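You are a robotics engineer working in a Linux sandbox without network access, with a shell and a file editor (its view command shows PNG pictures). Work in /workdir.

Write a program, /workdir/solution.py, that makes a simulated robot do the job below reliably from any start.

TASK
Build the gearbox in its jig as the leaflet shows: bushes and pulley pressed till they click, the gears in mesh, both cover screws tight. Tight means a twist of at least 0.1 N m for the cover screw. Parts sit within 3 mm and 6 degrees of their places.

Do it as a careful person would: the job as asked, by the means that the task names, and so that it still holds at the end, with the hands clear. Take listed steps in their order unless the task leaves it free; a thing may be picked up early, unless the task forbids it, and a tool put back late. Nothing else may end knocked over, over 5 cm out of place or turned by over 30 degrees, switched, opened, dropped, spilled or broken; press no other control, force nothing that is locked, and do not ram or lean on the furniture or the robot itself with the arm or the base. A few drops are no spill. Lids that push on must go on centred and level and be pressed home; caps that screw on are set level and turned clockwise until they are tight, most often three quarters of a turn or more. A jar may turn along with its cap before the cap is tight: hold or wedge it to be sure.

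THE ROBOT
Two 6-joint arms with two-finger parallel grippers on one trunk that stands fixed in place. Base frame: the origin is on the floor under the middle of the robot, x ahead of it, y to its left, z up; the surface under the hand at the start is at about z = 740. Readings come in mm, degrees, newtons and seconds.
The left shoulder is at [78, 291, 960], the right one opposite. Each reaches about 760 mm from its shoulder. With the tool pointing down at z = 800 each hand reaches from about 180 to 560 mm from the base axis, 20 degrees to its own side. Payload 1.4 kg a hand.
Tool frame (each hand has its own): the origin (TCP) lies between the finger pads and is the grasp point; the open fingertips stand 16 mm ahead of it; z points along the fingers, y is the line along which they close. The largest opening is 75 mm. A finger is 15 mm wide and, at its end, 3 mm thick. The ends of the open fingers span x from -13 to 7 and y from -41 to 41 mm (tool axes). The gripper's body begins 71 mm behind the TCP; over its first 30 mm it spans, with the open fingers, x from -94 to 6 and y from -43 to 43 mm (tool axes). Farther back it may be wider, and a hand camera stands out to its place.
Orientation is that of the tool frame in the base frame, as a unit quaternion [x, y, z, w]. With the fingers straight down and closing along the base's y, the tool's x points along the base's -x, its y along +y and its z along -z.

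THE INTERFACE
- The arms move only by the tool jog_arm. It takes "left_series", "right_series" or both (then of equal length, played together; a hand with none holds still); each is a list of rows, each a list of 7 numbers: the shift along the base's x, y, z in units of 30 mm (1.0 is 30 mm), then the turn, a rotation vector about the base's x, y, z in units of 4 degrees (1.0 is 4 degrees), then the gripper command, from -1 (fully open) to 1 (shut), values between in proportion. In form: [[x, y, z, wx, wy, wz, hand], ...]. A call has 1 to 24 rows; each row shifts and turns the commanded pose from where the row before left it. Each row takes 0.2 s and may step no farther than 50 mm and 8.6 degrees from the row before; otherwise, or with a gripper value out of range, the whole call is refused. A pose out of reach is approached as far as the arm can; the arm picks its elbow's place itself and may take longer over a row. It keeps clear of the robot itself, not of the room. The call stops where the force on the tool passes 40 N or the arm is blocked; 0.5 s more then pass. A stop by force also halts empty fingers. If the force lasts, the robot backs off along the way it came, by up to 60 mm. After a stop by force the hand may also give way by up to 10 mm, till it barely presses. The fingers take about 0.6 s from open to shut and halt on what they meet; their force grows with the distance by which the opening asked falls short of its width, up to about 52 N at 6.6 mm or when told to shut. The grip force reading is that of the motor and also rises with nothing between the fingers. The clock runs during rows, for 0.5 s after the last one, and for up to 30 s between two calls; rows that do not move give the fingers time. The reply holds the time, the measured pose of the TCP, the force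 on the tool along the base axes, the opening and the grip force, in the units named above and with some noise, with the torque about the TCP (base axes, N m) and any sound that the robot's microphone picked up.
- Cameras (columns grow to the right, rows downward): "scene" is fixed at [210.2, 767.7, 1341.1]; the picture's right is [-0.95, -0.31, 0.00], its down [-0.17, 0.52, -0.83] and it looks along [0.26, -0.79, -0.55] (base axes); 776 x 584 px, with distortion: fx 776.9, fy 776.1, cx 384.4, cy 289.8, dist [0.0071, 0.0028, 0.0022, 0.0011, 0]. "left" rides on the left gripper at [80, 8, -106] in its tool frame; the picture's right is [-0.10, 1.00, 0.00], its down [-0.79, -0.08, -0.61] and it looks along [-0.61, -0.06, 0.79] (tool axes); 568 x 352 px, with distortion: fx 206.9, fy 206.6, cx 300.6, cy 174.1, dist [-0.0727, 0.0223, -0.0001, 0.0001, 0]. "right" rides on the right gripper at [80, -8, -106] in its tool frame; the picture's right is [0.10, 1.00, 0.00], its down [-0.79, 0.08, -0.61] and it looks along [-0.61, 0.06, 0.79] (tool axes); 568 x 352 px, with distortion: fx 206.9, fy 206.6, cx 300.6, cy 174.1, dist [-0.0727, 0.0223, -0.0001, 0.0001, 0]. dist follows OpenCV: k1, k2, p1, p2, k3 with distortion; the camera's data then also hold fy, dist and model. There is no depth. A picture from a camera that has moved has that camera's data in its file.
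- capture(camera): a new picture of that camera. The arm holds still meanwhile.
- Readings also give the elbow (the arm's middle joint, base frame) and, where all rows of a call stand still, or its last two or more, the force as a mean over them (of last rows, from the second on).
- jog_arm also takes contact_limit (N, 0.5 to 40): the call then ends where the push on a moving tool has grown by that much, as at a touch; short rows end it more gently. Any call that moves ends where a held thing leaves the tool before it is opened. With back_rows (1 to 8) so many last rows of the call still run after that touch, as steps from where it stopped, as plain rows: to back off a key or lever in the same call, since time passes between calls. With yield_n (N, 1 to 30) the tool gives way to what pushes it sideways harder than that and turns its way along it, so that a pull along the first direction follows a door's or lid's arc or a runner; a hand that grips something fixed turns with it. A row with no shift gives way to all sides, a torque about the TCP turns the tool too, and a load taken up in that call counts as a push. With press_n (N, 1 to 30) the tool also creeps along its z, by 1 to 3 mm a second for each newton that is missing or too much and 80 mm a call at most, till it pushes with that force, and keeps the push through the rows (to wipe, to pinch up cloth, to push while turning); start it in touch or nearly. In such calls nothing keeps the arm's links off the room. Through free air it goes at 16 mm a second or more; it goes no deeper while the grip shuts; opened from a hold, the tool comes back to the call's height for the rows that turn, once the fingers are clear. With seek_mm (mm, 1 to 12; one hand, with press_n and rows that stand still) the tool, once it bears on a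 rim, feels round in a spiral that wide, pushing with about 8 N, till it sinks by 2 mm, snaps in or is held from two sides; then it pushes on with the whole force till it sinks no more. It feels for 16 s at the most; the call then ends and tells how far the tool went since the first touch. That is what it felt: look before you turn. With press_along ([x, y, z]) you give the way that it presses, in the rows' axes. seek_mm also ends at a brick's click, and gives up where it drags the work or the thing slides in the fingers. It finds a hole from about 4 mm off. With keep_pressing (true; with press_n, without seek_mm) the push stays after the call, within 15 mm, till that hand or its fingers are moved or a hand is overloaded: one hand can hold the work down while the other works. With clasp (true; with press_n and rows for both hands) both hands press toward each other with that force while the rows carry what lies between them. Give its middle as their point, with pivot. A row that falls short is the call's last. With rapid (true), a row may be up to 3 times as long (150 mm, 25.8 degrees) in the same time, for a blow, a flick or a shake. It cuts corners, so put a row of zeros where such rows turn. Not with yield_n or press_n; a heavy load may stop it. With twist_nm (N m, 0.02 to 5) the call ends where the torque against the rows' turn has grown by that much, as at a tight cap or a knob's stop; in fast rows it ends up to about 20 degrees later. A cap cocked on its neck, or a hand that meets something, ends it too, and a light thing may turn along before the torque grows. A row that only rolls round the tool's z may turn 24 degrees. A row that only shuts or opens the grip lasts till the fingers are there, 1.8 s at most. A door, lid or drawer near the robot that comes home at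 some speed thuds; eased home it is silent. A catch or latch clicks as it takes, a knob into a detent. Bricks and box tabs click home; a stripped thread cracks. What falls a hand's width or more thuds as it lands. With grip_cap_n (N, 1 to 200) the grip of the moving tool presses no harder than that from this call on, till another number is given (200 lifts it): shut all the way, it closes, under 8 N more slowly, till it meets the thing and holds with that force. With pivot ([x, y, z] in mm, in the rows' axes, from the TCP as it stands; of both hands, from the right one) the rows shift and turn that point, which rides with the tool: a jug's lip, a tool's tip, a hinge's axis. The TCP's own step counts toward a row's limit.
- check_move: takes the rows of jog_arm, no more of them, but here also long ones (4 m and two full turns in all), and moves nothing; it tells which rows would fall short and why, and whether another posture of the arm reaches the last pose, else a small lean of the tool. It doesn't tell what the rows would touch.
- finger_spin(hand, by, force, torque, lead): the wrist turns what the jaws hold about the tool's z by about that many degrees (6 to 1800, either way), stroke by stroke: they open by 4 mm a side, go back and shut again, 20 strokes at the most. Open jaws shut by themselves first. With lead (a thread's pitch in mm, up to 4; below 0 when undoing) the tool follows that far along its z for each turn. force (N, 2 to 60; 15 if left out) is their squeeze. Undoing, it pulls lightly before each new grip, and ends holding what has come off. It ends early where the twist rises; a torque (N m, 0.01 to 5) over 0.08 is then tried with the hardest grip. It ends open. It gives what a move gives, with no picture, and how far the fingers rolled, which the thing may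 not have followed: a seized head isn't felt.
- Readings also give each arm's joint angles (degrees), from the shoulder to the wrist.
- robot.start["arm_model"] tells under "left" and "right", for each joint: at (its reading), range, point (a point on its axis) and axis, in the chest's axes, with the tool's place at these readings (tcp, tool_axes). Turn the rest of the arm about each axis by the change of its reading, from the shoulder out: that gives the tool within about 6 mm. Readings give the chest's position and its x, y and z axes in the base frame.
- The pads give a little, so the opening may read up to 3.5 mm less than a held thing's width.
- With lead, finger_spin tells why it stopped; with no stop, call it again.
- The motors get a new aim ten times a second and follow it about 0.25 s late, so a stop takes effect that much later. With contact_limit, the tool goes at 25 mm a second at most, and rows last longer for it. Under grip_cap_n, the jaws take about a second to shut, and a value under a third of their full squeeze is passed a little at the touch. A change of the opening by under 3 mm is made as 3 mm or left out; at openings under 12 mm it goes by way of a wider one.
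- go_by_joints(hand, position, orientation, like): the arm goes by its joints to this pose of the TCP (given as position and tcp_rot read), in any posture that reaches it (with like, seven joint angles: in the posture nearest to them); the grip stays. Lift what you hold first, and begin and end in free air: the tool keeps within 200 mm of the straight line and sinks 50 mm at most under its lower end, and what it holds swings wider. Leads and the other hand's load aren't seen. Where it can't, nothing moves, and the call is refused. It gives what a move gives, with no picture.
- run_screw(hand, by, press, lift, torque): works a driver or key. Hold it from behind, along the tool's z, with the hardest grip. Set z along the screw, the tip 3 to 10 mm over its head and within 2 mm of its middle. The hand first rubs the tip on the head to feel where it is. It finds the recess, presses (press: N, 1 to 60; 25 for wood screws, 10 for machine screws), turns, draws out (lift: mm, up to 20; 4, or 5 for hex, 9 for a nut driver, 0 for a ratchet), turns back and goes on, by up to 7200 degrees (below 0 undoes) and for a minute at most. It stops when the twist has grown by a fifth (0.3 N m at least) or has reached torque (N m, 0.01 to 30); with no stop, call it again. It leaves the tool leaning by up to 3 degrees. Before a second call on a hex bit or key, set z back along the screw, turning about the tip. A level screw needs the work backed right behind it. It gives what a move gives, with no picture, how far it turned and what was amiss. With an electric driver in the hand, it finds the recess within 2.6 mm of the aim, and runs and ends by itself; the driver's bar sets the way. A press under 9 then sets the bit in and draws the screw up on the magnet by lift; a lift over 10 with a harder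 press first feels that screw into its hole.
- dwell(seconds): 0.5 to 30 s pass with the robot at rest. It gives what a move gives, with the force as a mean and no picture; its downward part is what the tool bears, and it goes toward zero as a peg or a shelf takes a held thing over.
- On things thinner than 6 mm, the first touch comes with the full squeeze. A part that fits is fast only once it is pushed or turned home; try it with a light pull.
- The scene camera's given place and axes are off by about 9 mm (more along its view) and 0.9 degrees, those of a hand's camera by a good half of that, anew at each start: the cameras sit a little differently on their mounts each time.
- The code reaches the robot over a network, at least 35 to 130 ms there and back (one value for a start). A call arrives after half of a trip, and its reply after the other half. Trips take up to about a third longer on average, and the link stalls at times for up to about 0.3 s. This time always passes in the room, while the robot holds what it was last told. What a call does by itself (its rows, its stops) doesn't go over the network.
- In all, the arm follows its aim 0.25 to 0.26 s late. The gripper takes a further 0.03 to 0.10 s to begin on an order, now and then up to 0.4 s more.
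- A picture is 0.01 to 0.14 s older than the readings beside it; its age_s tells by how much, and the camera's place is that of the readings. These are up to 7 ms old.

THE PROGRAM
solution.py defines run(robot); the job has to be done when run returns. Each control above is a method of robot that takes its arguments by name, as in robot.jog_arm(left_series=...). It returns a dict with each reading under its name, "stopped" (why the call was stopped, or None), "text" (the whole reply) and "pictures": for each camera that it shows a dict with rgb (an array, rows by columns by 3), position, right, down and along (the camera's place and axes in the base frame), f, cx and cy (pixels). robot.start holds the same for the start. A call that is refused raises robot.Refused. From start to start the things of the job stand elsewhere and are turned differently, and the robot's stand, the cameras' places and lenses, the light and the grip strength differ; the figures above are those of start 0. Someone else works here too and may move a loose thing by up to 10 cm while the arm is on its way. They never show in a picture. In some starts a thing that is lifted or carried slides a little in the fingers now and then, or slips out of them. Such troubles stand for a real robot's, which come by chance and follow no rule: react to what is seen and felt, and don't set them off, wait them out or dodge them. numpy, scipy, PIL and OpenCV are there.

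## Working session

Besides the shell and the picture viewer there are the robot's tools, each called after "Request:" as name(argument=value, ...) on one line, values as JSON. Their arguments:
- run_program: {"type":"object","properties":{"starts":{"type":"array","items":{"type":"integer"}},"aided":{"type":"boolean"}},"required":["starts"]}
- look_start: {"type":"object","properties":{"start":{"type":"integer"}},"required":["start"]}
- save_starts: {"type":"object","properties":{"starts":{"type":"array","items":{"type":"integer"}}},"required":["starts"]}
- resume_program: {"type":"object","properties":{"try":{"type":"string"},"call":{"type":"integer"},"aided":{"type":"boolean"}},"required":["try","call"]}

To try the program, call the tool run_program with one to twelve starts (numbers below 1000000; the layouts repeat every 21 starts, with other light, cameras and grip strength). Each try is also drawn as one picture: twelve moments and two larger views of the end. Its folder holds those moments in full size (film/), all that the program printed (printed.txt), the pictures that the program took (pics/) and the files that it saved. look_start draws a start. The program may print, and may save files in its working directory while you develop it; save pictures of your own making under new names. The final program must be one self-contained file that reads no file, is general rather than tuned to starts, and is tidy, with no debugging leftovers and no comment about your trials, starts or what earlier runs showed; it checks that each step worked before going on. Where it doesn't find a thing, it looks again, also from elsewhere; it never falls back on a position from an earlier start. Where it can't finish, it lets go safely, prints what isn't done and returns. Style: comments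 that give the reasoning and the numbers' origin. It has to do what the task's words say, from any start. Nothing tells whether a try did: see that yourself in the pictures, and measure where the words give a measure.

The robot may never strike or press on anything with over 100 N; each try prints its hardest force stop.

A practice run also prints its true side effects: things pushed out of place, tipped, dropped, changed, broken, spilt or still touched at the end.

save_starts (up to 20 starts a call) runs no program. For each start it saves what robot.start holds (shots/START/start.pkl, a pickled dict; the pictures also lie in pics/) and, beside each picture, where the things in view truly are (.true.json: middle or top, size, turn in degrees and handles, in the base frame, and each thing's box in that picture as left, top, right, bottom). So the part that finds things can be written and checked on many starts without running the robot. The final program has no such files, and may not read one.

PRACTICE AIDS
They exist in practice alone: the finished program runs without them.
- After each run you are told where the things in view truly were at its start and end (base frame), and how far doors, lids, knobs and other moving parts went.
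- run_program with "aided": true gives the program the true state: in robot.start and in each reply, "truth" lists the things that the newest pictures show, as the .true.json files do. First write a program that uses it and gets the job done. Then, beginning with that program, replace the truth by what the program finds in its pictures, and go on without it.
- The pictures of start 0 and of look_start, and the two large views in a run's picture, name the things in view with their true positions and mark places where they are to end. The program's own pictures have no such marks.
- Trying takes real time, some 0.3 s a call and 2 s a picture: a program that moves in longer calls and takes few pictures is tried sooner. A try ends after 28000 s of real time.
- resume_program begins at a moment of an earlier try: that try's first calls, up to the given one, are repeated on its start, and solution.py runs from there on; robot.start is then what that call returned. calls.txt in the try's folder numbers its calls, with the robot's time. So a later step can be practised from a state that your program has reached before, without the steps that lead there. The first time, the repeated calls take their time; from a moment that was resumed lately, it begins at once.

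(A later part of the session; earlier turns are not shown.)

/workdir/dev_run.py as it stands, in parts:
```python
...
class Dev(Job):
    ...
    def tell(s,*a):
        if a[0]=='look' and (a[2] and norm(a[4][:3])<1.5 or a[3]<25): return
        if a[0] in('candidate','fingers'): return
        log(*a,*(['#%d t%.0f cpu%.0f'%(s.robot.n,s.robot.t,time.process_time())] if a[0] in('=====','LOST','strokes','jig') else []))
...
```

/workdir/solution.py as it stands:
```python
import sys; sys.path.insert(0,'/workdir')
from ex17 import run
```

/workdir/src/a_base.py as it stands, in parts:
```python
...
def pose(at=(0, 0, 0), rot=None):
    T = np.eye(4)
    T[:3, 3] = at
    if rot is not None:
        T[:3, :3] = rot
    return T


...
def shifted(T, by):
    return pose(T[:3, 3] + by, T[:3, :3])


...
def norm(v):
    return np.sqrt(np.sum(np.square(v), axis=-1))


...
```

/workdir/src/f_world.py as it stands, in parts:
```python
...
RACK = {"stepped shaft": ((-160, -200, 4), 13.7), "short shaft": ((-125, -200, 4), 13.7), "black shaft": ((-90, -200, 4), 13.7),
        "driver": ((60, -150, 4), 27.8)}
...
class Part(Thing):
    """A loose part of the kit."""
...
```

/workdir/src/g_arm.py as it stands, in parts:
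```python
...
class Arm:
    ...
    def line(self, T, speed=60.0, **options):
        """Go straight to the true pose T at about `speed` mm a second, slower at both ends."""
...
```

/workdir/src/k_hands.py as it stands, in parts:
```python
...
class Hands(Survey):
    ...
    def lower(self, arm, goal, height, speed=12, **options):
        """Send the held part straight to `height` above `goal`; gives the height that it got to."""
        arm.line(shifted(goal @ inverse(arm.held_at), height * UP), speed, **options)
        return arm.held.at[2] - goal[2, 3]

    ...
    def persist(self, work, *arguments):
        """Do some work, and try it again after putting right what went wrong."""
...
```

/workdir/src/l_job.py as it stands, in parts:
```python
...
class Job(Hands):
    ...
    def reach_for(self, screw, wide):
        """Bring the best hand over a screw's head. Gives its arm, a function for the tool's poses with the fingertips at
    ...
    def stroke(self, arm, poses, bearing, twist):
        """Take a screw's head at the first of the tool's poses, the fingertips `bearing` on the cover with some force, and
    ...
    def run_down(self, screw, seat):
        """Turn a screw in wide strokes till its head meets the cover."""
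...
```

```bash
cd /workdir; cat src/k_hands.py
```

```text
from j_plan import *
# ---------------------------------------------------------------- taking, holding and putting down

# Where to try a part that misses its hole, in mm outward along the camera's view and across it. The chamfers
# catch it from a millimetre off. The camera judges distance worst, and a part that bears down slides outward.
SEARCH = np.array([(-0.4, 0), (-1.6, 0), (0.8, 0), (-2.8, 0), (-0.6, 1.2), (-0.6, -1.2), (2.1, 0), (-4, 0), (-2.2, 1.2),
                   (-2.2, -1.2), (1, 1.3), (1, -1.3), (3.5, 0), (-5.3, 0), (-0.6, 2.4), (-0.6, -2.4)])


class Hands(Survey):
    """Takes parts and brings them to where they are wanted."""

    def locate(self, part, view, known, doubt=0.0):
        """Refine where a part lies, from a new view; with a `doubt` in mm, search that far first. A view at
        a flat angle says little about the distance, which then stays near that of the pose `known`."""
        sighting, before = [(view, self.scene(view))], part.T
        if len(Edges(view, [part], sighting[0][1], 1.5)) < 0.35 * len(Edges(view, [part], [self.fixtures["bench"], part], 1.5)):
            self.tell("hidden", part.name)
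            return
        share, seen = self.fit_outline(part, sighting, doubt, known, 0.5 if view.matched else 0.9), part.T
        self.tell("locate", part.name, round(share, 2), step_between(before, part.T), view.matched)
        if part.name == "screw" and doubt and lean(seen) > 45:
            # From afar its head is easily taken for its tip.
            part.T = lying(*apply(seen, (0, 0, 33.3))[:2], heading(seen[:, 2]) + 180)
            if self.fit_outline(part, sighting, doubt) > max(share + 0.05, MATCH):
                raise Failed("the screw lies the other way round")
        part.T = seen if share > MATCH else before
        if share <= MATCH:
            raise Lost(part, "is no longer where it was")

    def take(self, part, stop):
        arm = stop.arm
        self.make_room(arm)
        part.T = stop.part_T
        target = lambda height=0.0: shifted(part.T @ stop.grip.approach, height * UP)
        # The camera looks 34 degrees flatter than the fingers point: under 20 degrees, a look from above comes first.
        sight = unit(stop.T[:3, :3] @ ((0, 0, 12) - arm.calibration.mount[:3, 3]))
        if part.name not in RACK and (stop.hidden or sight[2] > -0.33):
            view = self.peer(part.centre, 150, 70, arm=arm)
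            if view:
                self.locate(part, view, part.T, 6)
        known = part.T
        self.travel(arm, target(stop.rise), stop.opening)
        for height in (7, 0):
            view = self.look(arm)
            if part.name not in RACK:
                self.locate(part, view, known, 6 if height else 0)
            arm.line(target(height), 40 if height else 12, learn=0.5)
        arm.settle(target(), 1.2, 0.8)
        self.tell("at grasp", step_between(arm.T, target()))
        arm.jog([], 0, rest=7)
        self.tell("opening", arm.opening, stop.grip.width)
        if not -3.5 < arm.opening - stop.grip.width < 1.5:
            raise Lost(part, "is not between the fingers")
        nominal = inverse(stop.grip.T)
        stood = target() @ nominal
        arm.held, arm.held_at = part, nominal
        self.look(arm)
        # The pads centre the part and square it to them; in their plane it stays as it stood.
        arm.carry(part, nudged(nominal, step_between(nominal, inverse(arm.T) @ stood) * [1, 0, 1, 0, 1, 0]))
        arm.line(shifted(arm.T, stop.rise * UP), 30, learn=0.5)
        self.check_hold(arm)

    def check_hold(self, arm):
        """See how the held part sits in the fingers; it may have slid down between the pads."""
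        part, arm.held_at = arm.held, arm.taken_at
        if arm.opening < 2.5:
            raise arm.loss()
        view = self.look(arm)
        sighting = [(view, self.scene(view))]
        if part.name in RACK:
            # A shaft that slides along itself changes its outline only at the ends.
            ends = [level_edges_match(part, *sighting[0], arm.T @ arm.taken_at, -slide) for slide in range(-1, 15)]
            if max(ends) > max(0.5, max(ends[:3]) + 0.2):
                self.tell("SLID", np.argmax(ends) - 1, max(ends), max(ends[:3]))
                arm.has_slid(np.argmax(ends) - 1)
            arm.place(arm.T)
        fit = lambda: fit_thing(part, sighting, spread_of(arm.T, (0.6, 0.3, 0.6), (0.3, 0.7, 0.3), part.at - apply(arm.T, (0, 0, 10))))
        share = fit()
        arm.held_at = inverse(arm.T) @ part.T
        self.tell("in hand", part.name, round(share, 2), step_between(arm.taken_at, arm.held_at), arm.opening, self.truth(part))
        if share < 0.5:
            part.T = arm.T @ arm.taken_at
            seek_thing(part, sighting, np.outer(np.arange(0, 9, 0.6), -UP), range(-16, 17, 2), arm.T[:3, 1])
            other = fit()
            self.tell("slid?", round(other, 2), step_between(arm.taken_at, inverse(arm.T) @ part.T))
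            if other > max(0.6, share + 0.25):
                arm.carry(part, inverse(arm.T) @ part.T)
        arm.place(arm.T)

    def hold_over(self, place):
        self.travel(place.arm, shifted(place.part_T @ inverse(place.arm.held_at), place.rise * UP))
        self.check_hold(place.arm)

    def carry(self, part, pick, place):
        """Take a part at one stop and hold it above the other."""
        self.tell("=====", part.name, self.describe(pick), "->", self.describe(place))
        part.attempts.append((pick.arm, pick.T))
        self.take(part, pick)
        self.hold_over(place)

    def hover(self, arm, goal, height, within=0.5):
        """Hold the part `height` above the pose `goal`, by sight."""
        self.lower(arm, goal, height, 30, learn=0.5)
        self.check_hold(arm)
        arm.settle(shifted(goal @ inverse(arm.held_at), height * UP), within)
        self.tell("hover", step_between(arm.held.T, shifted(goal, height * UP)))

    def lower(self, arm, goal, height, speed=12, **options):
        """Send the held part straight to `height` above `goal`; gives the height that it got to."""
        arm.line(shifted(goal @ inverse(arm.held_at), height * UP), speed, **options)
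        return arm.held.at[2] - goal[2, 3]

    def thread(self, arm, goal, mouth, force):
        """Start the held part into its hole, or onto its shaft, which it meets `mouth` mm above `goal`.

        The arm is too soft to slide a part about, so it sets it down, bears on it to let the chamfers
        guide it, and lifts it to try again a little aside. Gives the goal as it was found."""
        across = unit(arm.T[:3, 1] * (1, 1, 0))
        outward = np.cross(across, UP)
        outward *= np.sign(outward @ (arm.at - BASES[arm.side]))
        for number, aside in enumerate(SEARCH @ [outward, across]):
            aim = shifted(goal, aside)
            if number % 4 == 0:
                self.hover(arm, aim, mouth + 3)
            else:
                self.lower(arm, aim, mouth + 3, learn=0.2)
                arm.settle(shifted(aim @ inverse(arm.held_at), (mouth + 2.5) * UP), 0.6, 1.2, 2)
            height = self.lower(arm, aim, mouth - 4.5, 10)
            self.tell("try", number, aside[:2], arm.held.at - goal[:3, 3])
            if height > mouth + 4.5:
                # It meets the rim that early only if it has slid down between the pads.
                self.tell("SLID by touch", height - mouth)
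                arm.has_slid(height - mouth)
                height = mouth
            for _ in range(2):
                if height > mouth - 3.2:
                    arm.push(force / 2, arm.held_at[:3, 3], 2)
                    height = arm.held.at[2] - goal[2, 3]
                    self.tell("  pushed", arm.held.at - goal[:3, 3], arm.force)
            if height < mouth - 3.2:
                return shifted(goal, (arm.held.at - goal[:3, 3]) * [0.5, 0.5, 0])
            self.lower(arm, aim, mouth + 3, 20)
        raise Failed(f"the {arm.held.name} would not go in")

    def let_go(self, arm, at, rise):
        """Open a little, leaving the part at the pose `at`, and go straight up."""
        arm.held.T = at
        arm.carry(None)
        arm.jog([], arm.opening + 8, rest=5)
        arm.line(shifted(arm.T, rise * UP), 30, learn=0.3)

    def set_down(self, place):
        """Leave the held part on the bench, or a shaft in the rack."""
        arm, part = place.arm, place.arm.held
        if part.name in RACK:
            self.thread(arm, place.part_T, RACK[part.name][1], 4)
        else:
            self.hover(arm, place.part_T, 4, 1.0)
        self.lower(arm, place.part_T, -1.5)
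        self.let_go(arm, place.part_T, place.rise)

    def put_aside(self, arm):
        """Free a hand of the part that it holds."""
        part, grip = arm.held, Grip(inverse(arm.held_at), arm.opening, 0)
        planner, part.lift = Planner(self, part), Part(part.name, part.T).lift
        for rest in [pose(self.jig + RACK[part.name][0])] if part.name in RACK else planner.rests():
            place = cheapest(planner.stops(arm, grip, rest, part.lift))
            if place and place.room > 5:
                self.tell("===== aside", part.name, self.describe(place))
                self.hold_over(place)
                return self.set_down(place)
        raise Failed(f"there is no place to put the {part.name} down")

    def free_hands(self):
        """After a mishap: put down what is held, and let go of anything that was being grasped."""
        for arm in self.arms.values():
            if arm.held:
                self.put_aside(arm)
            elif arm.grip == 1 and arm.opening > 2:
                arm.set_opening(arm.opening + 8)
            if arm.at[2] < TABLE + 130:
                self.look(arm)
                self.back_out(arm)

    def rake(self, part):
        """Drag a part that no hand can take into the open, with the driver's tip in its bore, and put the driver back."""
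        driver = next((other for other in self.parts if other.name == "driver"), None)
        if not driver or part.name in RACK or part.name == "screw":
            raise Failed(f"no hand can take the {part.name}")
        pick, place, drag = Planner(self, part).raking(driver, part.at + 3 * UP)
        arm = pick.arm
        self.tell("===== rake", part.name, drag)
        self.carry(driver, pick, place)
        self.locate(part, self.look(arm), part.T, 6)
        hook = pose(part.at + 3 * UP, place.part_T[:3, :3])
        self.hover(arm, hook, part.high[2] + 2, 1.0)
        height = max(0, self.lower(arm, hook, 0))
        self.tell("hooked", height, self.lower(arm, shifted(hook, drag), height, 25))
        part.T = shifted(part.T, drag)
        self.lower(arm, arm.held.T, place.rise, 25)
        self.put_aside(arm)
        driver.attempts.clear()

    def bring(self, part, goal, rise):
        """Carry a part to `rise` mm above `goal`, by way of a rest if need be. Gives the stop there."""
        for _ in range(4):
            pick, place, final = Planner(self, part).first_leg(goal, rise)
            if not pick:
                self.rake(part)
                continue
            self.carry(part, pick, place)
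            if final:
                return place
            self.set_down(place)
            part.attempts.pop()
        raise Failed(f"the {part.name} gets no nearer to its place")

    def press_home(self, arm, part, opening):
        """Press on a part's top with the fingertips till the snap is heard. The kit's push fits take up to 25 N
        and begin to hold a millimetre above their seats."""
        R = arm.T[:3, :3]
        corner = min(((4, 0, 13), (-3.8, 0, 13)), key=lambda corner: R[2] @ corner)
        on_top = pose(part.at + (part.high[2] + 1 + 3) * UP - R @ corner, R)
        for forces in ((24, 32), (30, 36), (36, 36)):
            arm.line(shifted(on_top, 7 * UP), 30, learn=0.3)
            if "snap" in arm.heard:
                break
            arm.set_opening(opening)
            self.look(arm)
            arm.settle(shifted(on_top, 4 * UP), 0.8, 1.5)
            arm.line(shifted(on_top, -3 * UP), 12)
            self.tell("on top", step_between(on_top, arm.T), arm.force)
            for force in forces:
                if "snap" not in arm.heard:
                    arm.push(force, corner, 5, and_back=True)
                    self.tell("press", force, step_between(on_top, arm.T), arm.force, arm.heard)
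        arm.line(shifted(on_top, 14 * UP), 30, learn=0.3)
        if "snap" not in arm.heard:
            raise Failed(f"the {part.name} did not click")

    def find_again(self, part):
        """Look for a part that is not where it was: near there first, then over the whole bench."""
        self.parts.remove(part)
        near, wanted = np.r_[part.at[:2], TABLE], [part.name]
        self.keep_off = [Thing("part", [box((-130, 130), (-130, 130), (0, 27), UNKNOWN)], pose(near))]
        views = [view for view in (self.peer(near, 240, 70), self.peer(near, 200, 50)) if view]
        # On its way it may have pushed others aside.
        for other in [other for other in self.parts if other.at[2] < TABLE + 3 and norm(other.at - near) < 200]:
            seen, before = [(view, self.things + view.hands) for view in views], other.T
            if sum(len(Edges(view, [other], scene, 1.5)) for view, scene in seen) > 40 and self.fit_outline(other, seen, 4) < 0.3:
                self.tell("  neighbour gone", other.name, self.truth(other))
                self.parts.remove(other)
                wanted.append(other.name)
            other.T = before
        low, high = self.jig[:2] + OUR_SIDE
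        wanted = self.find_in(views, wanted, np.maximum(near[:2] - 160, low), np.minimum(near[:2] + 160, high))
        if wanted:
            self.find_parts(wanted)
        self.keep_off = []
        self.tell("found again", part.name, near, self.truth(self.parts[-1]))

    def persist(self, work, *arguments):
        """Do some work, and try it again after putting right what went wrong."""
        for attempts_left in reversed(range(6)):
            try:
                return work(*arguments)
            except Failed as trouble:
                self.tell("LOST" if isinstance(trouble, Lost) else "FAILED", trouble)
                if not attempts_left:
                    raise
                self.free_hands()
                if isinstance(trouble, Lost):
                    self.find_again(trouble.part)
```

```bash
cd /workdir; cat src/l_job.py
```

```text
from k_hands import *
# ---------------------------------------------------------------- the job

class Step:
    """One part of the leaflet: its place (y from the jig's middle, foot above the bench) and how far above that it
    first meets its hole or shaft. A gear meets the teeth of its mate `mesh` mm above its place. Where the fingers
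    can't follow a part right down, it is let go `drop` mm above its place."""

    def __init__(self, name, y, foot, mouth, mesh=0, teeth=0, drop=0):
        self.name, self.y, self.foot, self.mouth, self.mesh, self.teeth, self.drop = name, y, foot, mouth, mesh, teeth, drop
        self.rise = max(20, mouth - drop + (16 if name in RACK else 8))
        self.pressed = name in ("bush", "pulley")

    def goal(self, jig, height=0.0):
        return upright(*(jig + (0, self.y, self.foot + height)), 90)


# The leaflet's order, with the kit's measures.
LEAFLET = [Step("case", 0, 10, 7), Step("bush", 31.5, 12, 6), Step("bush", 0, 12, 6), Step("bush", -31.5, 12, 6),
           Step("stepped shaft", 31.5, 12, 14), Step("short shaft", 0, 12, 14), Step("black shaft", -31.5, 12, 14),
           Step("cream gear", 0, 26, 32), Step("pinion", 31.5, 26, 46, mesh=8, teeth=12), Step("spacer", -31.5, 26, 52, drop=8),
           Step("blue gear", -31.5, 35, 43, mesh=17, teeth=30), Step("cover", 0, 36, 23),
           Step("screw", 65, 29, 30, drop=17), Step("screw", -65, 29, 30, drop=17), Step("pulley", 31.5, 60, 12)]
COVER_TOP = TABLE + 59
THREAD = 6.2            # mm that a screw's head stands proud before it is turned; the pitch is 1 mm
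# N m to feel for in one stroke after another. The task asks for 0.1; a weak grip may slip before the first of these.
TWISTS = np.repeat((0.21, 0.18, 0.15, 0.135), 4)


class Job(Hands):
    """Builds the gearbox."""

    def __init__(self, robot):
        super().__init__(robot)
        self.built = {}                     # the part that each finished step has put in

    def loose(self, name):
        return [part for part in self.parts if part.name == name and part not in self.built.values()]

    def fetch_early(self, step):
        """Bring forward the parts for a step that the growing gearbox would keep from the hands."""
        earlier = LEAFLET[:LEAFLET.index(step)]
        then = [thing for thing in self.things if thing.name not in {other.name for other in earlier} - {step.name}]
        then += [Part(other.name, other.goal(self.jig)) for other in earlier]
        for part in self.loose(step.name):
            later = Planner(self, part, then)
            if not later.can_take():
                if not Planner(self, part).can_take():
                    self.rake(part)
                pick, place = Planner(self, part).to_rest(step.goal(self.jig, step.drop), step.rise, later=later)
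                self.tell("early", part.name, part.at, pick is not None)
                if pick:
                    self.carry(part, pick, place)
                    self.set_down(place)
                    part.attempts.clear()

    def mesh(self, arm, goal, step):
        """Lower a gear between the teeth of its mate, turning it where tooth meets tooth. Bearing on the mate
        may drag that along, so every other turn is made lifted. Gives the goal turned to suit."""
        self.lower(arm, goal, step.mesh + 2, 25)
        for number in range(14):
            # Steps of 0.38 of a tooth never come back to the same place.
            aim = goal @ upright(0, 0, 0, wrap(0.38 * number, 1) * 360 / step.teeth)
            if arm.calibration.joints_for(aim @ inverse(arm.held_at))[1] < 0.5:
                continue
            if number % 2 == 0 < number:
                self.lower(arm, arm.held.T, 3)
                self.lower(arm, aim, step.mesh + 2)
            height = self.lower(arm, aim, step.mesh - 6)
            self.tell("mesh", number, round(height, 1), arm.force)
            if height < step.mesh - 3:
                return aim
        raise Failed(f"the {step.name} would not mesh")

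    def slide_home(self, step, place):
        """Take the held part from above its place down to where it is let go."""
        arm = place.arm
        goal = self.thread(arm, place.part_T, step.mouth - step.drop, 1.2 if step.name == "screw" else 4)
        if step.teeth:
            goal = self.mesh(arm, goal, step)
        if step.drop or step.pressed:
            height = self.lower(arm, goal, 0, 20)
            self.tell("down", round(height, 1), arm.force)
            return
        # A close fit binds now and then; a small twist frees it.
        for twist, depth in ((0, 3), (1, 3), (-1, 3), (2, 5), (-2, 5), (0, 7)):
            height = self.lower(arm, goal @ upright(0, 0, 0, twist), -depth, 12 if twist else 20)
            self.tell("down", twist, round(height, 1), arm.force)
            if height < 2:
                return
        # A shaft can't fall out of its bush, and may be home after all if it has slid in the fingers.
        if step.name not in RACK:
            raise Failed(f"the {step.name} sticks {height:.0f} mm above its place")

    def measure(self, part, view, expected):
        """How much of a part's outline a view shows near the pose `expected`, and how much higher it stands."""
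        part.T = expected
        share = fit_thing(part, [(view, self.scene(view))], spread_of(shift=(0.4, 0.4, 3), turns=(1, 1, 0.3), lever=part.at - part.centre))
        self.tell("measure", part.name, round(share, 2), step_between(expected, part.T), self.truth(part))
        height, part.T = part.at[2] - expected[2, 3], expected
        return share, height

    def confirm(self, arm, part, expected, highest):
        """See that a part sits at the pose `expected`, if need be from elsewhere too. It may have stuck up to `highest` mm above."""
        stuck, outward = (MATCH + 0.1, None), heading(expected[:3, 3] - BASES[arm.side])
        for aside in (None, 0, 50, -50):
            view = self.look(arm) if aside is None else self.peer(apply(expected, part.middle), 130, 45, outward + aside)
            if view:
                share, height = self.measure(part, view, expected)
                if share > MATCH and abs(height) < 2:
                    return
                for higher in np.arange(3, highest, 3) if aside is not None else ():
                    share, height = self.measure(part, view, shifted(expected, higher * UP))
                    stuck = max(stuck, (share, higher + height), key=lambda pair: pair[0])
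        part.T = shifted(expected, (stuck[1] or 0) * UP)
        if stuck[1] is None:
            raise Lost(part, "is not in its place")
        raise Failed(f"the {part.name} stands {stuck[1]:.0f} mm too high")

    def insert(self, step):
        """Put a part for this step in its place and see that it is there. Gives the part."""
        part = min(self.loose(step.name), key=lambda part: norm(part.at - step.goal(self.jig)[:3, 3]) + 150 * len(part.attempts))
        place = self.bring(part, step.goal(self.jig, step.drop), step.rise)
        arm, part.lift = place.arm, step.rise + step.drop
        seat = shifted(place.part_T, (THREAD * (step.name == "screw") - step.drop) * UP)
        arm.heard.clear()
        try:
            self.slide_home(step, place)
        except Lost:
            # Lost right over its place, it may well have fallen into it.
            arm.line(shifted(place.T, place.rise * UP), 30, learn=0.3)
            self.confirm(arm, part, seat, step.mouth)
        except Failed:
            self.lower(arm, place.part_T, place.rise, 20)
            raise
        else:
            self.let_go(arm, seat, 12 if step.pressed else place.rise)
            if not step.pressed:
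                self.confirm(arm, part, seat, step.mouth)
        if step.pressed:
            # The pulley is pressed to both sides of its shaft.
            self.press_home(arm, part, 0 if step.name == "bush" else 12)
            self.tell("pressed", self.measure(part, self.look(arm), seat))
        return part

    def reach_for(self, screw, wide):
        """Bring the best hand over a screw's head. Gives its arm, a function for the tool's poses with the fingertips at
        some height over the cover, and the yaws of a stroke.

        No hand can stand upright over the jig, as the driver and the wrist's own roll would need, so the leaning hand
        swings about the screw. `wide` strokes need more lean; with less, more of the pads meets the flat head."""
        head, best = np.r_[screw.at[:2], COVER_TOP], (np.inf,)
        for arm, pitch in itertools.product(self.arms.values(), range(10, 56, 5)):
            yaws = heading(head - BASES[arm.side]) + np.arange(90, -91, -7.5 if wide else -5)
            poses, space = np.array([tool_over(head + 3 * UP, yaw, pitch) for yaw in yaws]), Space(arm, 18, self.obstacles(screw))
            costs = [cost if cost < np.inf and space.room(T) > 2 else np.inf for cost, T in zip(strain(arm, poses, 20), poses)]
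            for first, count in itertools.product(range(len(yaws)), range(5, 24, 2) if wide else [8]):
                if first + count <= len(yaws):
                    cost = max(costs[first:first + count]) + 48 / (count - 1) + ((pitch - (25 if wide else 5)) / 15) ** 2
                    best = min(best, (cost, arm, pitch, yaws[first:first + count]), key=lambda plan: plan[0])
        if best[0] == np.inf:
            raise Failed("no hand can turn the screw")
        _, arm, pitch, yaws = best
        self.tell("strokes", best[0], arm.side, pitch, yaws[[0, -1]])
        at = lambda height, yaw: tool_over(head + height * UP, yaw, pitch)
        self.make_room(arm)
        self.travel(arm, at(20, yaws[0]), 18)
        return arm, at, yaws

    def stroke(self, arm, poses, bearing, twist):
        """Take a screw's head at the first of the tool's poses, the fingertips `bearing` on the cover with some force, and
        turn it through the others, or till the `twist` is reached. Gives the turns made and how the stroke ended."""
        arm.settle(shifted(poses[0], 2 * UP), 1, 1.5, 3)
        arm.line(poses[0], 8)
        if bearing:
            arm.push(bearing, rows=2)
        miss, start, end = step_between(poses[0], arm.T), arm.T, "missed"
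        if norm(miss[:2]) < 2.6 and miss[2] < 1.6:
            arm.jog([], 0, rest=4)
            if 8.4 < arm.opening < 11:
                reply = arm.follow([arm.calibration.joints_for(T)[0] for T in poses[1:]], bearing=bearing, twist_nm=float(twist))
                end = "slipped off" if arm.opening < 8.2 else "twist" if "torque" in (reply["stopped"] or "") else "free"
        turns = -step_between(start, arm.T)[5] / 360
        self.tell("stroke", miss[:3], arm.opening, round(turns * 360), end, twist)
        arm.set_opening(18)
        gone = np.argmin([norm(step_between(arm.T, T)[3:]) for T in poses])
        back = [shifted(poses[gone], 3.5 * UP)] + [shifted(T, 3.5 * UP) for T in poses[gone:0:-1]] + [shifted(poses[0], 2 * UP)]
        arm.follow([arm.calibration.joints_for(T)[0] for T in back], learn=0.2)
        return turns, end

    def run_down(self, screw, seat):
        """Turn a screw in wide strokes till its head meets the cover."""
        proud, halts = screw.at[2] - seat[2, 3], 0
        screw.T = seat
        arm, at, yaws = self.reach_for(screw, wide=True)
        end = None
        for number in range(int(12 * 360 / (yaws[0] - yaws[-1]))):
            if number % 3 == 0 or end != "free":
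                share, higher = self.measure(screw, self.look(arm), shifted(seat, max(proud, 0) * UP))
                # The count of turns is finer than the picture, unless the screw has not followed.
                if share > MATCH and abs(higher) > 2:
                    proud = np.clip(max(proud, 0) + higher, 0, THREAD)
            # The pads take the lower part of the head, and press the screw into its thread at first.
            height = max(proud - 1, 0.3)
            poses = [at(height, yaws[0])] + [at(height - (1 if proud > 5 else 0.3), yaw) for yaw in yaws]
            turns, end = self.stroke(arm, poses, 1.5 * (proud < 2), min(TWISTS))
            proud, halts = proud - turns, halts + (end in ("twist", "slipped off"))
            if proud < -2 or end in ("twist", "slipped off") and (proud < 1.2 or halts > 3):
                return arm.line(at(20, yaws[0]), 30, learn=0.3)
        raise Failed("the screw does not run down")

    def tighten(self, screw, seat):
        """Turn a seated screw in short strokes till it has twice withstood clearly more twist than is asked for. The pads
        slip on the head at 0.15 to 0.6 N m, far short of stripping the thread, so a stroke that slips does no harm."""
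        screw.T = seat
        arm, at, yaws = self.reach_for(screw, wide=False)
        ends = []
        for twist in TWISTS:
            self.measure(screw, self.look(arm), seat)
            ends.append(self.stroke(arm, [at(0.3, yaws[0])] + [at(0, yaw) for yaw in yaws], 3, twist)[1])
            if ends.count("twist") == 2:
                arm.line(at(12, yaws[0]), 30, learn=0.3)
                return self.confirm(arm, screw, seat, THREAD + 3)
        raise Failed("the screw does not get tight")

    def do(self, step):
        """One step of the leaflet. A screw that is in its hole already is only tightened."""
        started = [part for part in self.loose(step.name) if step.name == "screw" and lean(part.T) < 45
                   and norm(part.at - step.goal(self.jig)[:3, 3]) < THREAD + 2]
        part = started[0] if started else self.insert(step)
        if step.name == "screw":
            self.run_down(part, step.goal(self.jig))
            self.tighten(part, step.goal(self.jig))
        if step.name == "case":
            self.landmarks.append(part)
        self.built[step] = part

    def leave(self):
        """Put down whatever is held and take the hands away."""
        for arm in self.arms.values():
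            try:
                self.free_hands()
                self.park(arm)
            except Failed as trouble:
                print(f"While clearing away: {trouble}.")
                if arm.held:
                    arm.line(shifted(arm.T, (TABLE - arm.held.at[2]) * UP), 20, contact_limit=6)
                    self.let_go(arm, arm.held.T, 40)

    def build(self):
        try:
            self.survey()
            self.tell("found", *(f"\n  {part.name} {self.truth(part)}" for part in self.parts))
            for step in LEAFLET:
                if step.name not in RACK:
                    self.persist(self.fetch_early, step)
            for step in LEAFLET:
                self.persist(self.do, step)
            print("The gearbox is built.")
        except (Failed, self.robot.Refused) as trouble:
            print(f"Gave up: {trouble}. Not done:", ", ".join(step.name for step in LEAFLET if step not in self.built))
        if self.fixtures:
            self.leave()


def run(robot):
    Job(robot).build()
```

```bash
cd /workdir; cat dev_run.py devlib.py dry.py pl4.py resurvey.py
```

```text
"""runs the job from src with logging; truth (if aided) is only logged"""
import sys,os,pickle,time,traceback; sys.path.insert(0,'/workdir/src')
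from l_job import *
np.set_printoptions(linewidth=220,suppress=True,precision=1)
KIND={'gearbox case':'case','gearbox cover':'cover','flanged bush':'bush','cream double gear':'cream gear','brass pinion':'pinion','gear spacer':'spacer','cover screw':'screw','red pulley':'pulley'}
def log(*a):
    with open('log.txt','a') as f: print(*[round(float(x),2) if isinstance(x,(float,np.floating)) else x for x in a],file=f)
class Spy:
    cap=1900
    def __init__(s,robot): s.r=robot;s.start=robot.start;s.Refused=robot.Refused;s.known={};s.n=0;s.pics=0;s.truth=robot.start.get('truth');s.t=0
    def __getattr__(s,name):
        def f(**k):
            r=getattr(s.r,name)(**k);s.n+=1;s.last=r;s.t=r.get('time_s',s.t)
            if r.get('truth'): s.truth=r['truth']
            if s.t>s.cap: raise TimeoutError
            if name=='capture': s.pics+=1
            else:
                h=[l for l in r['text'].split('\n') if l.startswith('heard') or 'out of reach' in l]
                if h or r['stopped']: log('  !!',s.n,*h,(r['stopped'] or '')[:110])
            return r
        return f
JIG={0:(540,40),12:(540,40),15:(540,40),1:(590,-10),2:(590,-10),20:(590,-10),3:(540,90),4:(490,90),5:(490,-10),6:(490,40),19:(490,40),7:(590,-60),16:(590,-60),18:(590,-60),8:(490,-60),17:(490,-60),9:(540,-10),11:(540,-10),10:(590,-110),13:(540,-60),14:(540,-110)}
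class Dev(Job):
    @property
    def off(s): return s.jig-[*JIG[int(os.getcwd().split('start')[-1])%21],740]
    def tell(s,*a):
        if a[0]=='look' and (a[2] and norm(a[4][:3])<1.5 or a[3]<25): return
        if a[0] in('candidate','fingers'): return
        log(*a,*(['#%d t%.0f cpu%.0f'%(s.robot.n,s.robot.t,time.process_time())] if a[0] in('=====','LOST','strokes','jig') else []))
    def truth(s,p):
        ts=[t for t in s.robot.truth or [] if KIND.get(t['name'],t['name'])==p.name]
        if not ts: return 'est %s'%p.centre
        t=min(ts,key=lambda t:norm(np.array(t['centre'])+s.off-p.centre))
        return 'true %s tilt %s yaw %s | err %s lean %.1f'%(np.array(t['centre']),t.get('tilt'),t.get('yaw'),p.centre-s.off-t['centre'],lean(p.T))
    def describe(s,st):
        T=st.T;yaw=heading(np.cross(T[:3,1],UP));p=np.degrees(np.arctan2(T[:3,2]@circle(np.radians(yaw)),-T[2,2]))
        return '%s y%d p%d at%s room%.1f least%.1f'%(st.arm.side[0],yaw,round(p),T[:3,3].round(),st.room,st.least)
    def look(s,arm):
        v=super().look(arm)
        with open('log.pkl','ab') as f: pickle.dump(dict(name='%d'%s.robot.n,count=s.robot.pics,pic={k:x for k,x in s.robot.last['pictures'][arm.side].items() if k!='rgb'},side=arm.side,T=v.T,opening=arm.opening,mount=arm.calibration.mount,jig=s.jig,truth=s.robot.truth,held=arm.held and arm.held.name,parts=[(p.name,p.T.copy()) for p in s.parts]),f)
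        return v
def run(robot):
    j=Dev(Spy(robot))
    try: j.build()
    except Exception: log(traceback.format_exc());print('EXC')
    log('END calls',j.robot.n,'pics',j.robot.pics,'t',j.robot.t,'cpu',time.process_time(),'MB',__import__('resource').getrusage(0).ru_maxrss//1024)
import sys,pickle,time; sys.path.insert(0,'/workdir/src')
from b_kin import *
from f_world import *
KIND={'gearbox case':'case','gearbox cover':'cover','flanged bush':'bush','cream double gear':'cream gear','brass pinion':'pinion','gear spacer':'spacer','cover screw':'screw','red pulley':'pulley'}
def true_things(truth):
    out=[]
    for t in truth:
        k=KIND.get(t['name'],t['name'])
        if k not in SHAPES: continue
        th=Part(k,None); c=np.array(t['centre'],float)
        if k=='screw':
            th.T=lying(*(c-16.7*circle(np.radians(t['yaw']+180)))[:2],t['yaw']+180)
        else: th.T=upright(c[0],c[1],t['foot_top_z'][0],t['yaw'])
        if not any(o.name==k and norm(o.at-th.at)<3 for o in out): out.append(th)
    return out
def layout(s):
    import json
    T=[]
    for c in('scene','left','right'): T+=json.load(open(f'/workdir/shots/{s%21}/pics/000_{c}.true.json'))['things']
    parts=true_things(T); st=[p for p in parts if p.name=='stepped shaft'][0]
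    return st.at[:2]+[160,200],parts
"""dry.py seed0 seed1 [real|rand]: kinematic dry run of the job (no pictures); real = the 21 layouts, rand = random layouts"""
import sys,time;sys.path.insert(0,'/workdir/src')
from dev_run import *
from devlib import layout
class Bot:
    class Refused(Exception): pass
    def __init__(s):
        s.T={k:forward(k,np.array([15. if k=='left' else -15,0,95,72,0,0]))[0] for k in SIDES};s.o=dict(left=75,right=75);s.t=0;s.n=0;s.start=s.rep();s.width=9.2;s.short=0
    def rep(s,txt=''):
        r=dict(stopped=None,text=txt)
        for k in SIDES: r.update({k+'_position':s.T[k][:3,3],k+'_tcp_rot':Rotation.from_matrix(s.T[k][:3,:3]).as_quat(),k+'_opening':s.o[k],k+'_force':[0,0,0],k+'_ft_torque':[0,0,0]})
        return r
    def jog_arm(s,**k):
        side='left' if 'left_series' in k else 'right';rows=np.array(k[side+'_series']);assert len(rows)<=24;s.t+=.2*len(rows)+.6;s.n+=1
        for r in rows:
            T=nudged(s.T[side],r[:6]*[30,30,30,4,4,4])
            if joints_for(side,T)[1]<-.3: s.short+=1;return s.rep('out of reach')
            s.T[side]=T
        s.o[side]=max(37.5*(1-rows[-1,6]),s.width if rows[-1,6]==1 else 0);return s.rep('heard: snap')
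class Dry(Job):
    truth=lambda s,p:''
    describe=Dev.describe
    def tell(s,*a):
        if a[0]=='=====': s.out.append('%s %s%s'%(a[1][:3],a[2][0],a[2].split()[2][1:])+('!%s'%a[2].split('room')[1][:3] if float(a[2].split('room')[1].split()[0])<3 else ''))
        elif a[0] in('FAILED','LOST'): s.out.append('<<%s>>'%a[1])
        elif a[0] in('entry','back out'): s.out[-1]+='^' if a[0]=='entry' else '~'
        elif a[0]=='early': s.out.append('EARLY' if a[3] else 'NOEARLY')
        elif a[0]=='strokes': s.out.append('[%d]'%(a[4][0]-a[4][1]))
        if s.verbose: print(*a)
    def look(s,arm): arm.place(arm.calibration.tool(arm.joints,arm.play));return True
    def locate(s,*a): pass
    def check_hold(s,arm): pass
    def confirm(s,*a): pass
    def measure(s,part,view,e): part.T=e;return 1,0
    def survey(s): pass
    def take(s,part,stop): s.robot.width=stop.grip.width;super().take(part,stop);s.robot.width=9.2 if 0 else stop.grip.width
    def tighten(s,screw,seat):
        arm,pitch,yaws=s.strokes(screw);s.make_room(arm);s.travel(arm,tool_over(np.r_[seat[:2,3],COVER_TOP+20],yaws[0],pitch),18)
        arm.follow([arm.calibration.joints_for(tool_over(np.r_[seat[:2,3],COVER_TOP+12],yaws[0],pitch))[0]]);screw.T=seat
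    def persist(s,work,*a):
        try: return work(*a)
        except Failed as t:
            s.tell('FAILED','%s @%s'%(t,[tuple((p.centre-s.jig)[:2].round().astype(int).tolist()) for p in s.loose(a[0].name)]));raise
Arm.DRAG=Arm.DRAG*0;Arm.push=lambda *a,**k:0;Arm.bias=lambda s,j:0*j
def setup(seed,mode):
    g=np.random.default_rng(seed);j=Dry(Bot());j.out=[''];j.verbose=0
    jig,parts=layout(seed%21);j.fixtures=fx=fixtures(jig)
    for p in parts:
        if p.name=='screw':
            c=p.centre
            for _ in range(50):
                y=g.uniform(0,360);p.T=lying(*(c-16.7*circle(np.radians(y)))[:2],y)
                if min(gap_to(apply(p.T,p.skin),o).min() for o in [*parts,*fx.values()] if o is not p and o.name not in('bench','leaflet'))>3: break
    if mode=='rand':
        pool={}
        for n in range(21):
            jg,ps=layout(n)
            for p in ps: pool.setdefault(p.name if p.name in('case','cover') else 'x',[]).append((p.centre[:2]-jg,heading(p.T[:3,0])))
        done=[p for p in parts if p.name in RACK]
        for p in sorted(parts,key=lambda p:-p.reach):
            if p.name in RACK: continue
            while 1:
                P=pool.get(p.name,pool['x']);c,y=P[g.integers(len(P))];c=c+jig+g.normal(0,12,2);y=y+g.normal(0,8) if p.reach>60 else g.uniform(0,360)
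                p.T=lying(*(c-16.7*circle(np.radians(y))[:2]),y) if p.name=='screw' else upright(*c,TABLE,y);sk=apply(p.T,p.skin)
                if min(norm(c-b[:2]) for b in BASES.values())<690 and c[0]>283 and sk[:,0].min()>jig[0]-238 and c[0]<jig[0]+132 and c[1]>jig[1]-290 and min(gap_to(sk,o).min() for o in done)>15 and min(gap_to(sk,fx[k]).min() for k in('jig','rack','holder','other kit'))>8: break
            done.append(p)
    j.parts=parts
    x=max([g.uniform(115,165)]+[(apply(p.T,p.skin)[:,0].max()-jig[0]+15) for p in parts if -250<p.at[1]-jig[1]<190])
    fx['leaflet']=Thing('leaflet',[sheet(-1,-215,215)],upright(jig[0]+x,jig[1]-25,TABLE,0))
    for arm in j.arms.values():
        c=arm.calibration;c.values[0]+=g.normal(0,1,6)*[.4,.6,.6,2.5,1.5,2];c.values[3,:3]+=g.normal(0,1,3)*[3,2.5,4]+[3.5*c.values[0,3],0,0];c.values[4,:3]+=g.normal(0,1,3)*[3,3.5,5];arm.note(j.robot.start)
    return j
if __name__=='__main__':
  for seed in range(int(sys.argv[1]),int(sys.argv[2])):
    j=setup(seed,sys.argv[3]);j.verbose=len(sys.argv)>4;t=time.process_time()
    import io,contextlib
    with contextlib.redirect_stdout(sys.stdout if j.verbose else io.StringIO()): j.build()
    print(seed,'L%d'%(seed%21),'OK' if len(j.built)==15 else 'FAIL','|'.join(j.out),'t%.0f short%d cpu%.0f'%(j.robot.t,j.robot.short,time.process_time()-t),flush=True)
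"""which screw axes can be taken, early (all parts lying) or late (gearbox standing)"""
import sys;from dry import *
for seed in range(int(sys.argv[1]),21,2):
    j=setup(seed,'real')
    for p in j.loose('screw'):
        c=p.centre;keep=p.T;row=''
        earlier=LEAFLET[:12];then=[t for t in j.things if t.name not in {o.name for o in earlier}]+[Part(o.name,o.goal(j.jig)) for o in earlier]
        for y in range(0,360,20):
            p.T=lying(*(c-16.7*circle(np.radians(y)))[:2],y)
            row+='.' if Planner(j,p,then).can_take() else 'e' if Planner(j,p).can_take() else 'X'
        p.T=keep;print(seed,(c-j.jig)[:2].round(),[int(norm((c-b)[:2])) for b in BASES.values()],row,flush=True)
"""resurvey.py RUN first last: part search offline on the looks of a run (by index)"""
import sys;from sh import *
K=looks(sys.argv[1])[int(sys.argv[2]):int(sys.argv[3])]
c=Survey.__new__(Survey);c.fixtures=fixtures(K[0]['jig'][:2]);c.parts=[Part(n,pose(c.jig+at)) for n,at in RACK.items()];c.keep_off=[]
np.set_printoptions(precision=2,suppress=True);c.tell=lambda *a: print(*a) if a[1] in sys.argv[4:] else 0
vs=[mk(k) for k in K]
print('missing',c.find_in(vs,[n for n,(k,*_) in KIT.items() for _ in range(k)],*(c.jig[:2]+OUR_SIDE)))
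print([(p.name,p.centre[:2].round().tolist()) for p in c.parts[3:]])
```

```bash
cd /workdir
python - <<'E'
import re
s=open('devlib.py').read()
s=s.replace("    return st.at[:2]+[160,200],parts","    jig=st.at[:2]+[160,200]\n    return jig,parts+[Part('driver',pose(np.r_[jig,TABLE]+RACK['driver'][0]))]")
open('devlib.py','w').write(s)
s=open('resurvey.py').read()
s=s.replace("for n,at in RACK.items()","for n,(at,_) in RACK.items()").replace("c.parts[3:]","c.parts[4:]")
open('resurvey.py','w').write(s)
s=open('dev_run.py').read()
s=s.replace("'red pulley':'pulley'}","'red pulley':'pulley','red cross screwdriver':'driver'}")
s=s.replace("in('=====','LOST','strokes','jig')","in('=====','LOST','FAILED','strokes','jig','===== rake','===== aside')")
open('dev_run.py','w').write(s)
s=open('dry.py').read()
old=s[s.index("    def tighten(s,screw,seat):"):s.index("    def persist(")]
s=s.replace(old,"""    def run_down(s,screw,seat):
        screw.T=seat;arm,at,yaws=s.reach_for(screw,True);s.robot.width=9.2
        s.stroke(arm,[at(3,yaws[0])]+[at(3,y) for y in yaws],0,.1);arm.line(at(20,yaws[0]),30)
    def tighten(s,screw,seat):
        arm,at,yaws=s.reach_for(screw,False)
        s.stroke(arm,[at(.3,yaws[0])]+[at(0,y) for y in yaws],0,.1);arm.line(at(12,yaws[0]),30)
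""")
s=s.replace("elif a[0]=='strokes': s.out.append('[%d]'%(a[4][0]-a[4][1]))","elif a[0]=='strokes': s.out.append('[%s%d/%d]'%(a[2][0],a[3],a[4][0]-a[4][1]))\n        elif a[0]=='===== rake': s.out.append('RAKE %s %d'%(a[1],norm(a[2])))")
s=s.replace("pool.setdefault(p.name if p.name in('case','cover') else 'x',[]).append","pool.setdefault(p.name if p.name in('case','cover') else 'x' if p.name!='driver' else 'd',[]).append")
open('dry.py','w').write(s)
s=open('src/k_hands.py').read()
s=s.replace("""        self.tell("hooked", height, self.lower(arm, shifted(hook, drag), height, 25))
""","""        self.lower(arm, shifted(hook, drag), height, 25)
        self.tell("hooked", height, arm.held.at - hook[:3, 3] - drag)
""")
open('src/k_hands.py','w').write(s)
E
export OMP_NUM_THREADS=1; (timeout 560 python dry.py 0 11 real > d0.txt 2>&1 &) ; timeout 560 python dry.py 11 21 real > d1.txt 2>&1; sleep 20; cat d0.txt d1.txt
```

```text
0 L0 OK |cas r40^|bus l40~|bus l25|bus l25|ste l30~^|sho l35~^|bla r30~^|cre l25~^|pin l40|spa l30|blu r35~|cov l30^^|scr l-30|[l25/150]|[l15/35]|scr l35!2.3~~|scr l-30~|[r30/105]|[r20/35]|pul l30~ t574 short0 cpu16
1 L1 OK |cas l35^|bus l35~|bus r40~|bus r35|ste l45~^|sho r40~|bla r35~^|cre l40~^|pin r50~^~^|spa r40|blu r35|cov l10^|cov l60~^^|scr l30|scr r-30~|[l35/90]|[l30/35]|scr r25~|scr l-20~|[r40/90]|[r30/35]|pul l40~ t649 short0 cpu25
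2 L2 OK |RAKE bush 60|dri r50|EARLY|bus r45~|cas l35~^|bus l40~|bus r35~|bus r40~|ste r40~^|sho r35~^|bla r35~^|cre r40~^|pin l40~|spa r35|blu r35|cov r50^^|scr r25|scr l-30~|[l40/90]|[l30/35]|scr r-30~|[r35/105]|[r25/35]|pul l45~ t645 short0 cpu20
3 L3 OK |cas r50^|bus l35~|bus r40~|bus r35~|ste l30~^|sho l30~^|bla l35~^|cre l30~^^|pin l25|spa l40|blu l30|cov l30^^|scr l-25|[l25/135]|[l15/35]|scr r5~|scr l-30~|[l35/105]|[l25/35]|pul l30~~^ t582 short0 cpu20
4 L4 OK |cas l10^|bus l35~|bus l20|bus l20|ste l25~^|sho l25~^|bla l30~^|cre l20~^^|pin l25|spa l25|blu l20|cov l25^^|scr l10|[l25/165]|[l10/35]|scr r-15~|[l25/150]|[l15/35]|pul l15~~^ t507 short0 cpu14
5 L5 OK |cas r30^|bus l25~|bus r20~|bus l25~|ste l35~^|sho r25~|bla r20~^|cre r25~^^|pin r25|spa r25|blu l35~|cov l30^^|scr r-30!2.8~^~^|[l25/150]|[l10/35]|scr r-25~|[r25/150]|[r10/35]|pul r25~ t548 short0 cpu13
6 L6 OK |cas l15^|bus l30~|bus l20|bus l20|ste l25~^|sho l30~^|bla r25~^|cre l20~^|pin l25|spa r35^|blu l35~|cov l15^^|scr l15|scr r-30~|[l25/165]|[l10/35]|scr r-35~|[r25/150]|[r15/35]|pul l25~ t573 short0 cpu17
7 L7 OK |RAKE pinion 60|dri r60|EARLY|pin r45~|cas r35~^|bus r40~|bus l45|bus r40|ste r40^|sho r35~^|bla r35~^|cre r35~^^|pin r40~~|spa r35|blu r35|cov l60^^|scr l40~|scr r-25~|[l40/75]|[l35/35]|scr r25~~|scr l-25~|[r35/90]|[r30/35]|pul l50~ t689 short0 cpu26
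8 L8 OK |cas r20^|bus l30~|bus r20~|bus r15|ste r20~^|sho r20~^|bla r20~^|cre r20~^^|pin r30|spa r20|blu r30|cov r35^^|scr r-20|[l30/135]|[l15/35]|scr r35~|scr l-30~|[r25/165]|[r10/35]|pul l30~ t565 short0 cpu19
9 L9 OK |EARLY|scr r45|cas l40~^|bus l30~|bus r30~|bus r40~^|ste l35~^|sho r30~|bla r30~^|cre l30~^|pin l30|spa l40|blu r30~|cov l40^^|scr l-30|[l30/120]|[l20/35]|scr r0~^~|scr r-30|[r30/120]|[r20/35]|pul r35 t600 short0 cpu22
10 L10 OK |cas r30^|bus l45~|bus r30~|bus r30|ste r35~^|sho r30~^|bla r30~^|cre r30~^^|pin r40~~|spa r30|blu r45~|cov l45^|cov r60~^^|scr l40~|scr r-30~|[r40/90]|[r30/35]|scr r20|scr r-25|[r30/105]|[r20/35]|pul r35~~^ t622 short0 cpu25
11 L11 OK |cas r40^|bus l45~|bus r35~|bus r25|ste l40~^|sho r30~|bla r30~^|cre l35~^|pin l35|spa l40|spa r30~|blu l50~|cov l45^^|scr r45!2.4~|scr l-30~|[l30/120]|[l20/35]|scr r5~|scr l-30~|[r30/120]|[r20/35]|pul l40~ t675 short0 cpu29
12 L12 OK |cas l30^|bus l35~|bus l30|bus l30|ste l30~^|sho l35~^|bla r30~^|cre r40~^|pin l30~|spa l30|blu l30|cov l35^^|scr r-20~|[l25/135]|[l15/35]|scr r-20~|[r30/105]|[r25/35]|pul l25~ t521 short0 cpu12
13 L13 OK |cas r30^|bus r35~|bus r25|bus r25|ste r25^|sho r25~^|bla r20~^|cre r25~^^|pin r35|spa r20|blu r20|cov l45^^|scr r10~|scr r-30|[l30/105]|[l20/35]|scr l40~~|scr r-30~|[r25/165]|[r10/35]|pul l40~ t577 short0 cpu20
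14 L14 OK |EARLY|scr r35|cas r25~^|bus r25~|bus r20|bus r20|ste r25~^|sho r25~^|bla r25~^|cre r25~^^|pin r25|spa r20|blu r30|cov l55^^|scr l25|scr r-30~|[r30/105]|[r20/35]|scr r-30|[r25/150]|[r15/35]|pul l40~ t558 short0 cpu18
15 L15 OK |cas l30^|bus l25~|bus l30|bus l30|ste l30~^|sho l35~^|bla r30~^|cre l30~^|pin l35|spa l30|blu r50~|cov l30^^|scr r45~~^~|scr l-30~|[l25/150]|[l15/35]|scr r40~^~|scr l-30~|[r30/105]|[r25/35]|pul l35~ t639 short0 cpu27
16 L16 OK |EARLY|scr r45!2.7|cas r45~^|bus r50~|bus r30|bus r40~|ste r35~^|sho r30~^|bla r30~^|cre r35~^^|pin r35|spa r45|blu r30|cov l60^^|scr l-30|[r40/75]|[r35/35]|scr l-25~|[r30/105]|[r20/35]|pul l45~ t586 short0 cpu17
17 L17 OK |cas r25^|bus l30~|bus r0~^~|bus r-5~~^~|ste r20~^|sho r20~^|bla r15~^|cre r20~^^|pin r20|spa r20|blu r30|cov r30^^|scr r15~|scr l-30~|[r25/135]|[r15/35]|scr r15|scr r-30~|[r25/165]|[r10/35]|pul l35~ t590 short0 cpu32
18 L18 OK |cas r30^|bus r35~|bus r30|bus r35|ste r35~^|sho r35~^|bla r30~^|cre r35~^^|pin r35|spa r30|blu r40~|cov l60^^|scr r20~|scr l-30~|[l40/90]|[l35/35]|scr r35~^|scr l-25~|[r35/105]|[r25/35]|pul r35 t581 short0 cpu22
19 L19 OK |cas l15^|bus l35~|bus l25|bus l25|ste l25~^|sho l30~^|bla r25~^|cre l20~^|pin l35~~|spa l40!2.3^~^|blu l25|cov l20^^|scr r20~|scr l-30~|[l25/165]|[l10/35]|scr r-30~|[r25/150]|[r15/35]|pul r35 t561 short0 cpu19
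20 L20 OK |RAKE bush 80|dri r45|EARLY|bus r45~|cas r35~^|bus l35~|bus r35~|bus r50~|ste r40~^|sho r40~^|bla r35~^|cre r40~^|pin l40~|spa r35|blu r45~^~^|cov l60^^|scr r-25~|[l40/90]|[l30/35]|scr r40~|scr l-25~|[r35/90]|[r30/35]|pul r40~~^ t681 short0 cpu25
```

```bash
cd /workdir; export OMP_NUM_THREADS=1; (timeout 500 python pl4.py 0 > d0.txt 2>&1 &) ; timeout 500 python pl4.py 1 > d1.txt 2>&1; sleep 15; cat d0.txt d1.txt | sort -n | grep -v ' \.\{18\}$'
```

```text
0 [86. -4.] [624, 657] ..e.ee.......ee...
9 [ 73. -83.] [678, 590] .eee.ee.....e.eee.
11 [121. -18.] [684, 659] .......e.e..e..eX.
14 [65. 15.] [672, 582] .eeeeee.....eeeeee
16 [66. 79.] [658, 675] eeeeee..eeeeeee..e
```

```bash
cd /workdir; grep -h '!!' runs/032*/log.txt | sed 's/^ *!! [0-9]* //' | cut -c1-130 | sed 's/[0-9.]\+/N/g' | sort | uniq -c | sort -rn | head; grep -n "def level_edges_match" -A22 src/e_vision.py; cat t_slide.py | head -30; ls runs | tail -22
```

```text
     16 stopped in row N (left hand): the torque grew by the amount asked; the commanded pose is now the measured one
     10 stopped in row N (right hand): the arm was blocked; the commanded pose is now the measured one
      9 stopped in row N (right hand): the torque grew by the amount asked; the commanded pose is now the measured one
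      5 stopped in row N (left hand): the held thing left the tool; the commanded pose is now the measured one
      4 left hand out of reach, approached as far as the arm can: row N (row N: the arm can't take that pose from this posture; short by N
      3 stopped in row N (right hand): the held thing left the tool; the commanded pose is now the measured one
      2 stopped in row N (left hand): the force on the tool passed its limit at N N (the readings are from after the 
255:def level_edges_match(thing, view, scene, T, higher):
256-    """How well (0 to 1) a view shows the level edges of a thing, were it so much `higher` than the pose T."""
257-    thing.T = shifted(T, higher * UP)
258-    edges = Edges(view, [thing], scene, 1.0)
259-    if not len(edges):
260-        return 0.0
261-    level = np.sum(unit(view.project(edges.points + UP) - edges.pixels) * edges.normals, axis=1) ** 2
262-    found, weight = edges.measure(2)
263-    return level @ (edges.agreement(edges.pixels) + weight * (norm(found - edges.pixels) < 1)) / 2 / max(level.sum(), 5)
264-
265-
266-def spread_of(R=np.eye(3), shift=(0, 0, 0), turns=(0, 0, 0), lever=(0, 0, 0)):
267-    """Covariance of a nudge whose standard deviations are given along the axes R. The turns are
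268-    about a point from which `lever` leads to the pose's origin."""
269-    axes = np.kron(np.eye(2), R[:3, :3])
270-    axes[:3, 3:] = np.radians(np.cross(R[:3, :3].T, lever)).T
271-    return axes @ np.diag(np.maximum(np.r_[shift, turns], 0.01) ** 2) @ axes.T
272-
273-
274-class Chart:
275-    """A level grid on which several views are laid. Only what truly stands at the grid's height shows at
276-    the same place in all of them."""
277-
from sh import *
np.set_printoptions(linewidth=220,precision=2,suppress=True)
for s in (8,0,1,3,5,10,14,19):
    K=looks('031_start%d'%s if s!=1 else '/workdir/runs/031_start1');seen={}
    for k in K:
        n=k['held']
        if not n or 'shaft' not in n: continue
        seen[n]=seen.get(n,0)+1
        if not 2<=seen[n]<=3: continue
        v=mk(k);parts=[Part(a,T) for a,T in k['parts']];p=[q for q in parts if q.name==n][0];scene=parts+list(fixtures(k['jig'][:2]).values())+v.hands
        T0=p.T;sh=np.arange(-2,15.1,1);tot=[];end=[]
        for d in sh:
            p.T=shifted(T0,-d*UP);e=Edges(v,[p],scene,1.0);a=e.agreement(e.pixels)
            ax=unit(v.project(e.points+UP)-e.pixels);w=np.sum(ax*e.normals,1)**2
            f,wt=e.measure(2);ok=(norm(f-e.pixels)<1)*wt
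            tot.append((ok*w).sum()/max(w.sum(),5));end.append((a*w).sum()/max(w.sum(),5))
        tot,end=np.array(tot),np.array(end);c=(tot+end)/2
        print(s,n[:5],k['n'],'best %d  %.2f at0 %.2f | '%(sh[c.argmax()],c.max(),c[1:4].max()),(c*10).round().astype(int))
030_start5
030_start6
030_start8
031_start0
031_start1
031_start10
031_start13
031_start14
031_start19
031_start3
031_start5
031_start8
032_start0
032_start1
032_start10
032_start14
032_start19
032_start29
032_start3
032_start4
032_start5
032_start8
```

```bash
cd /workdir; sed -i 's/from ex17 import/from dev_run import/' solution.py; sed -i 's/cap=1900/cap=2000/' dev_run.py; cat solution.py; cp -r src src_bak_033
```

```text
import sys; sys.path.insert(0,'/workdir')
from dev_run import run
```

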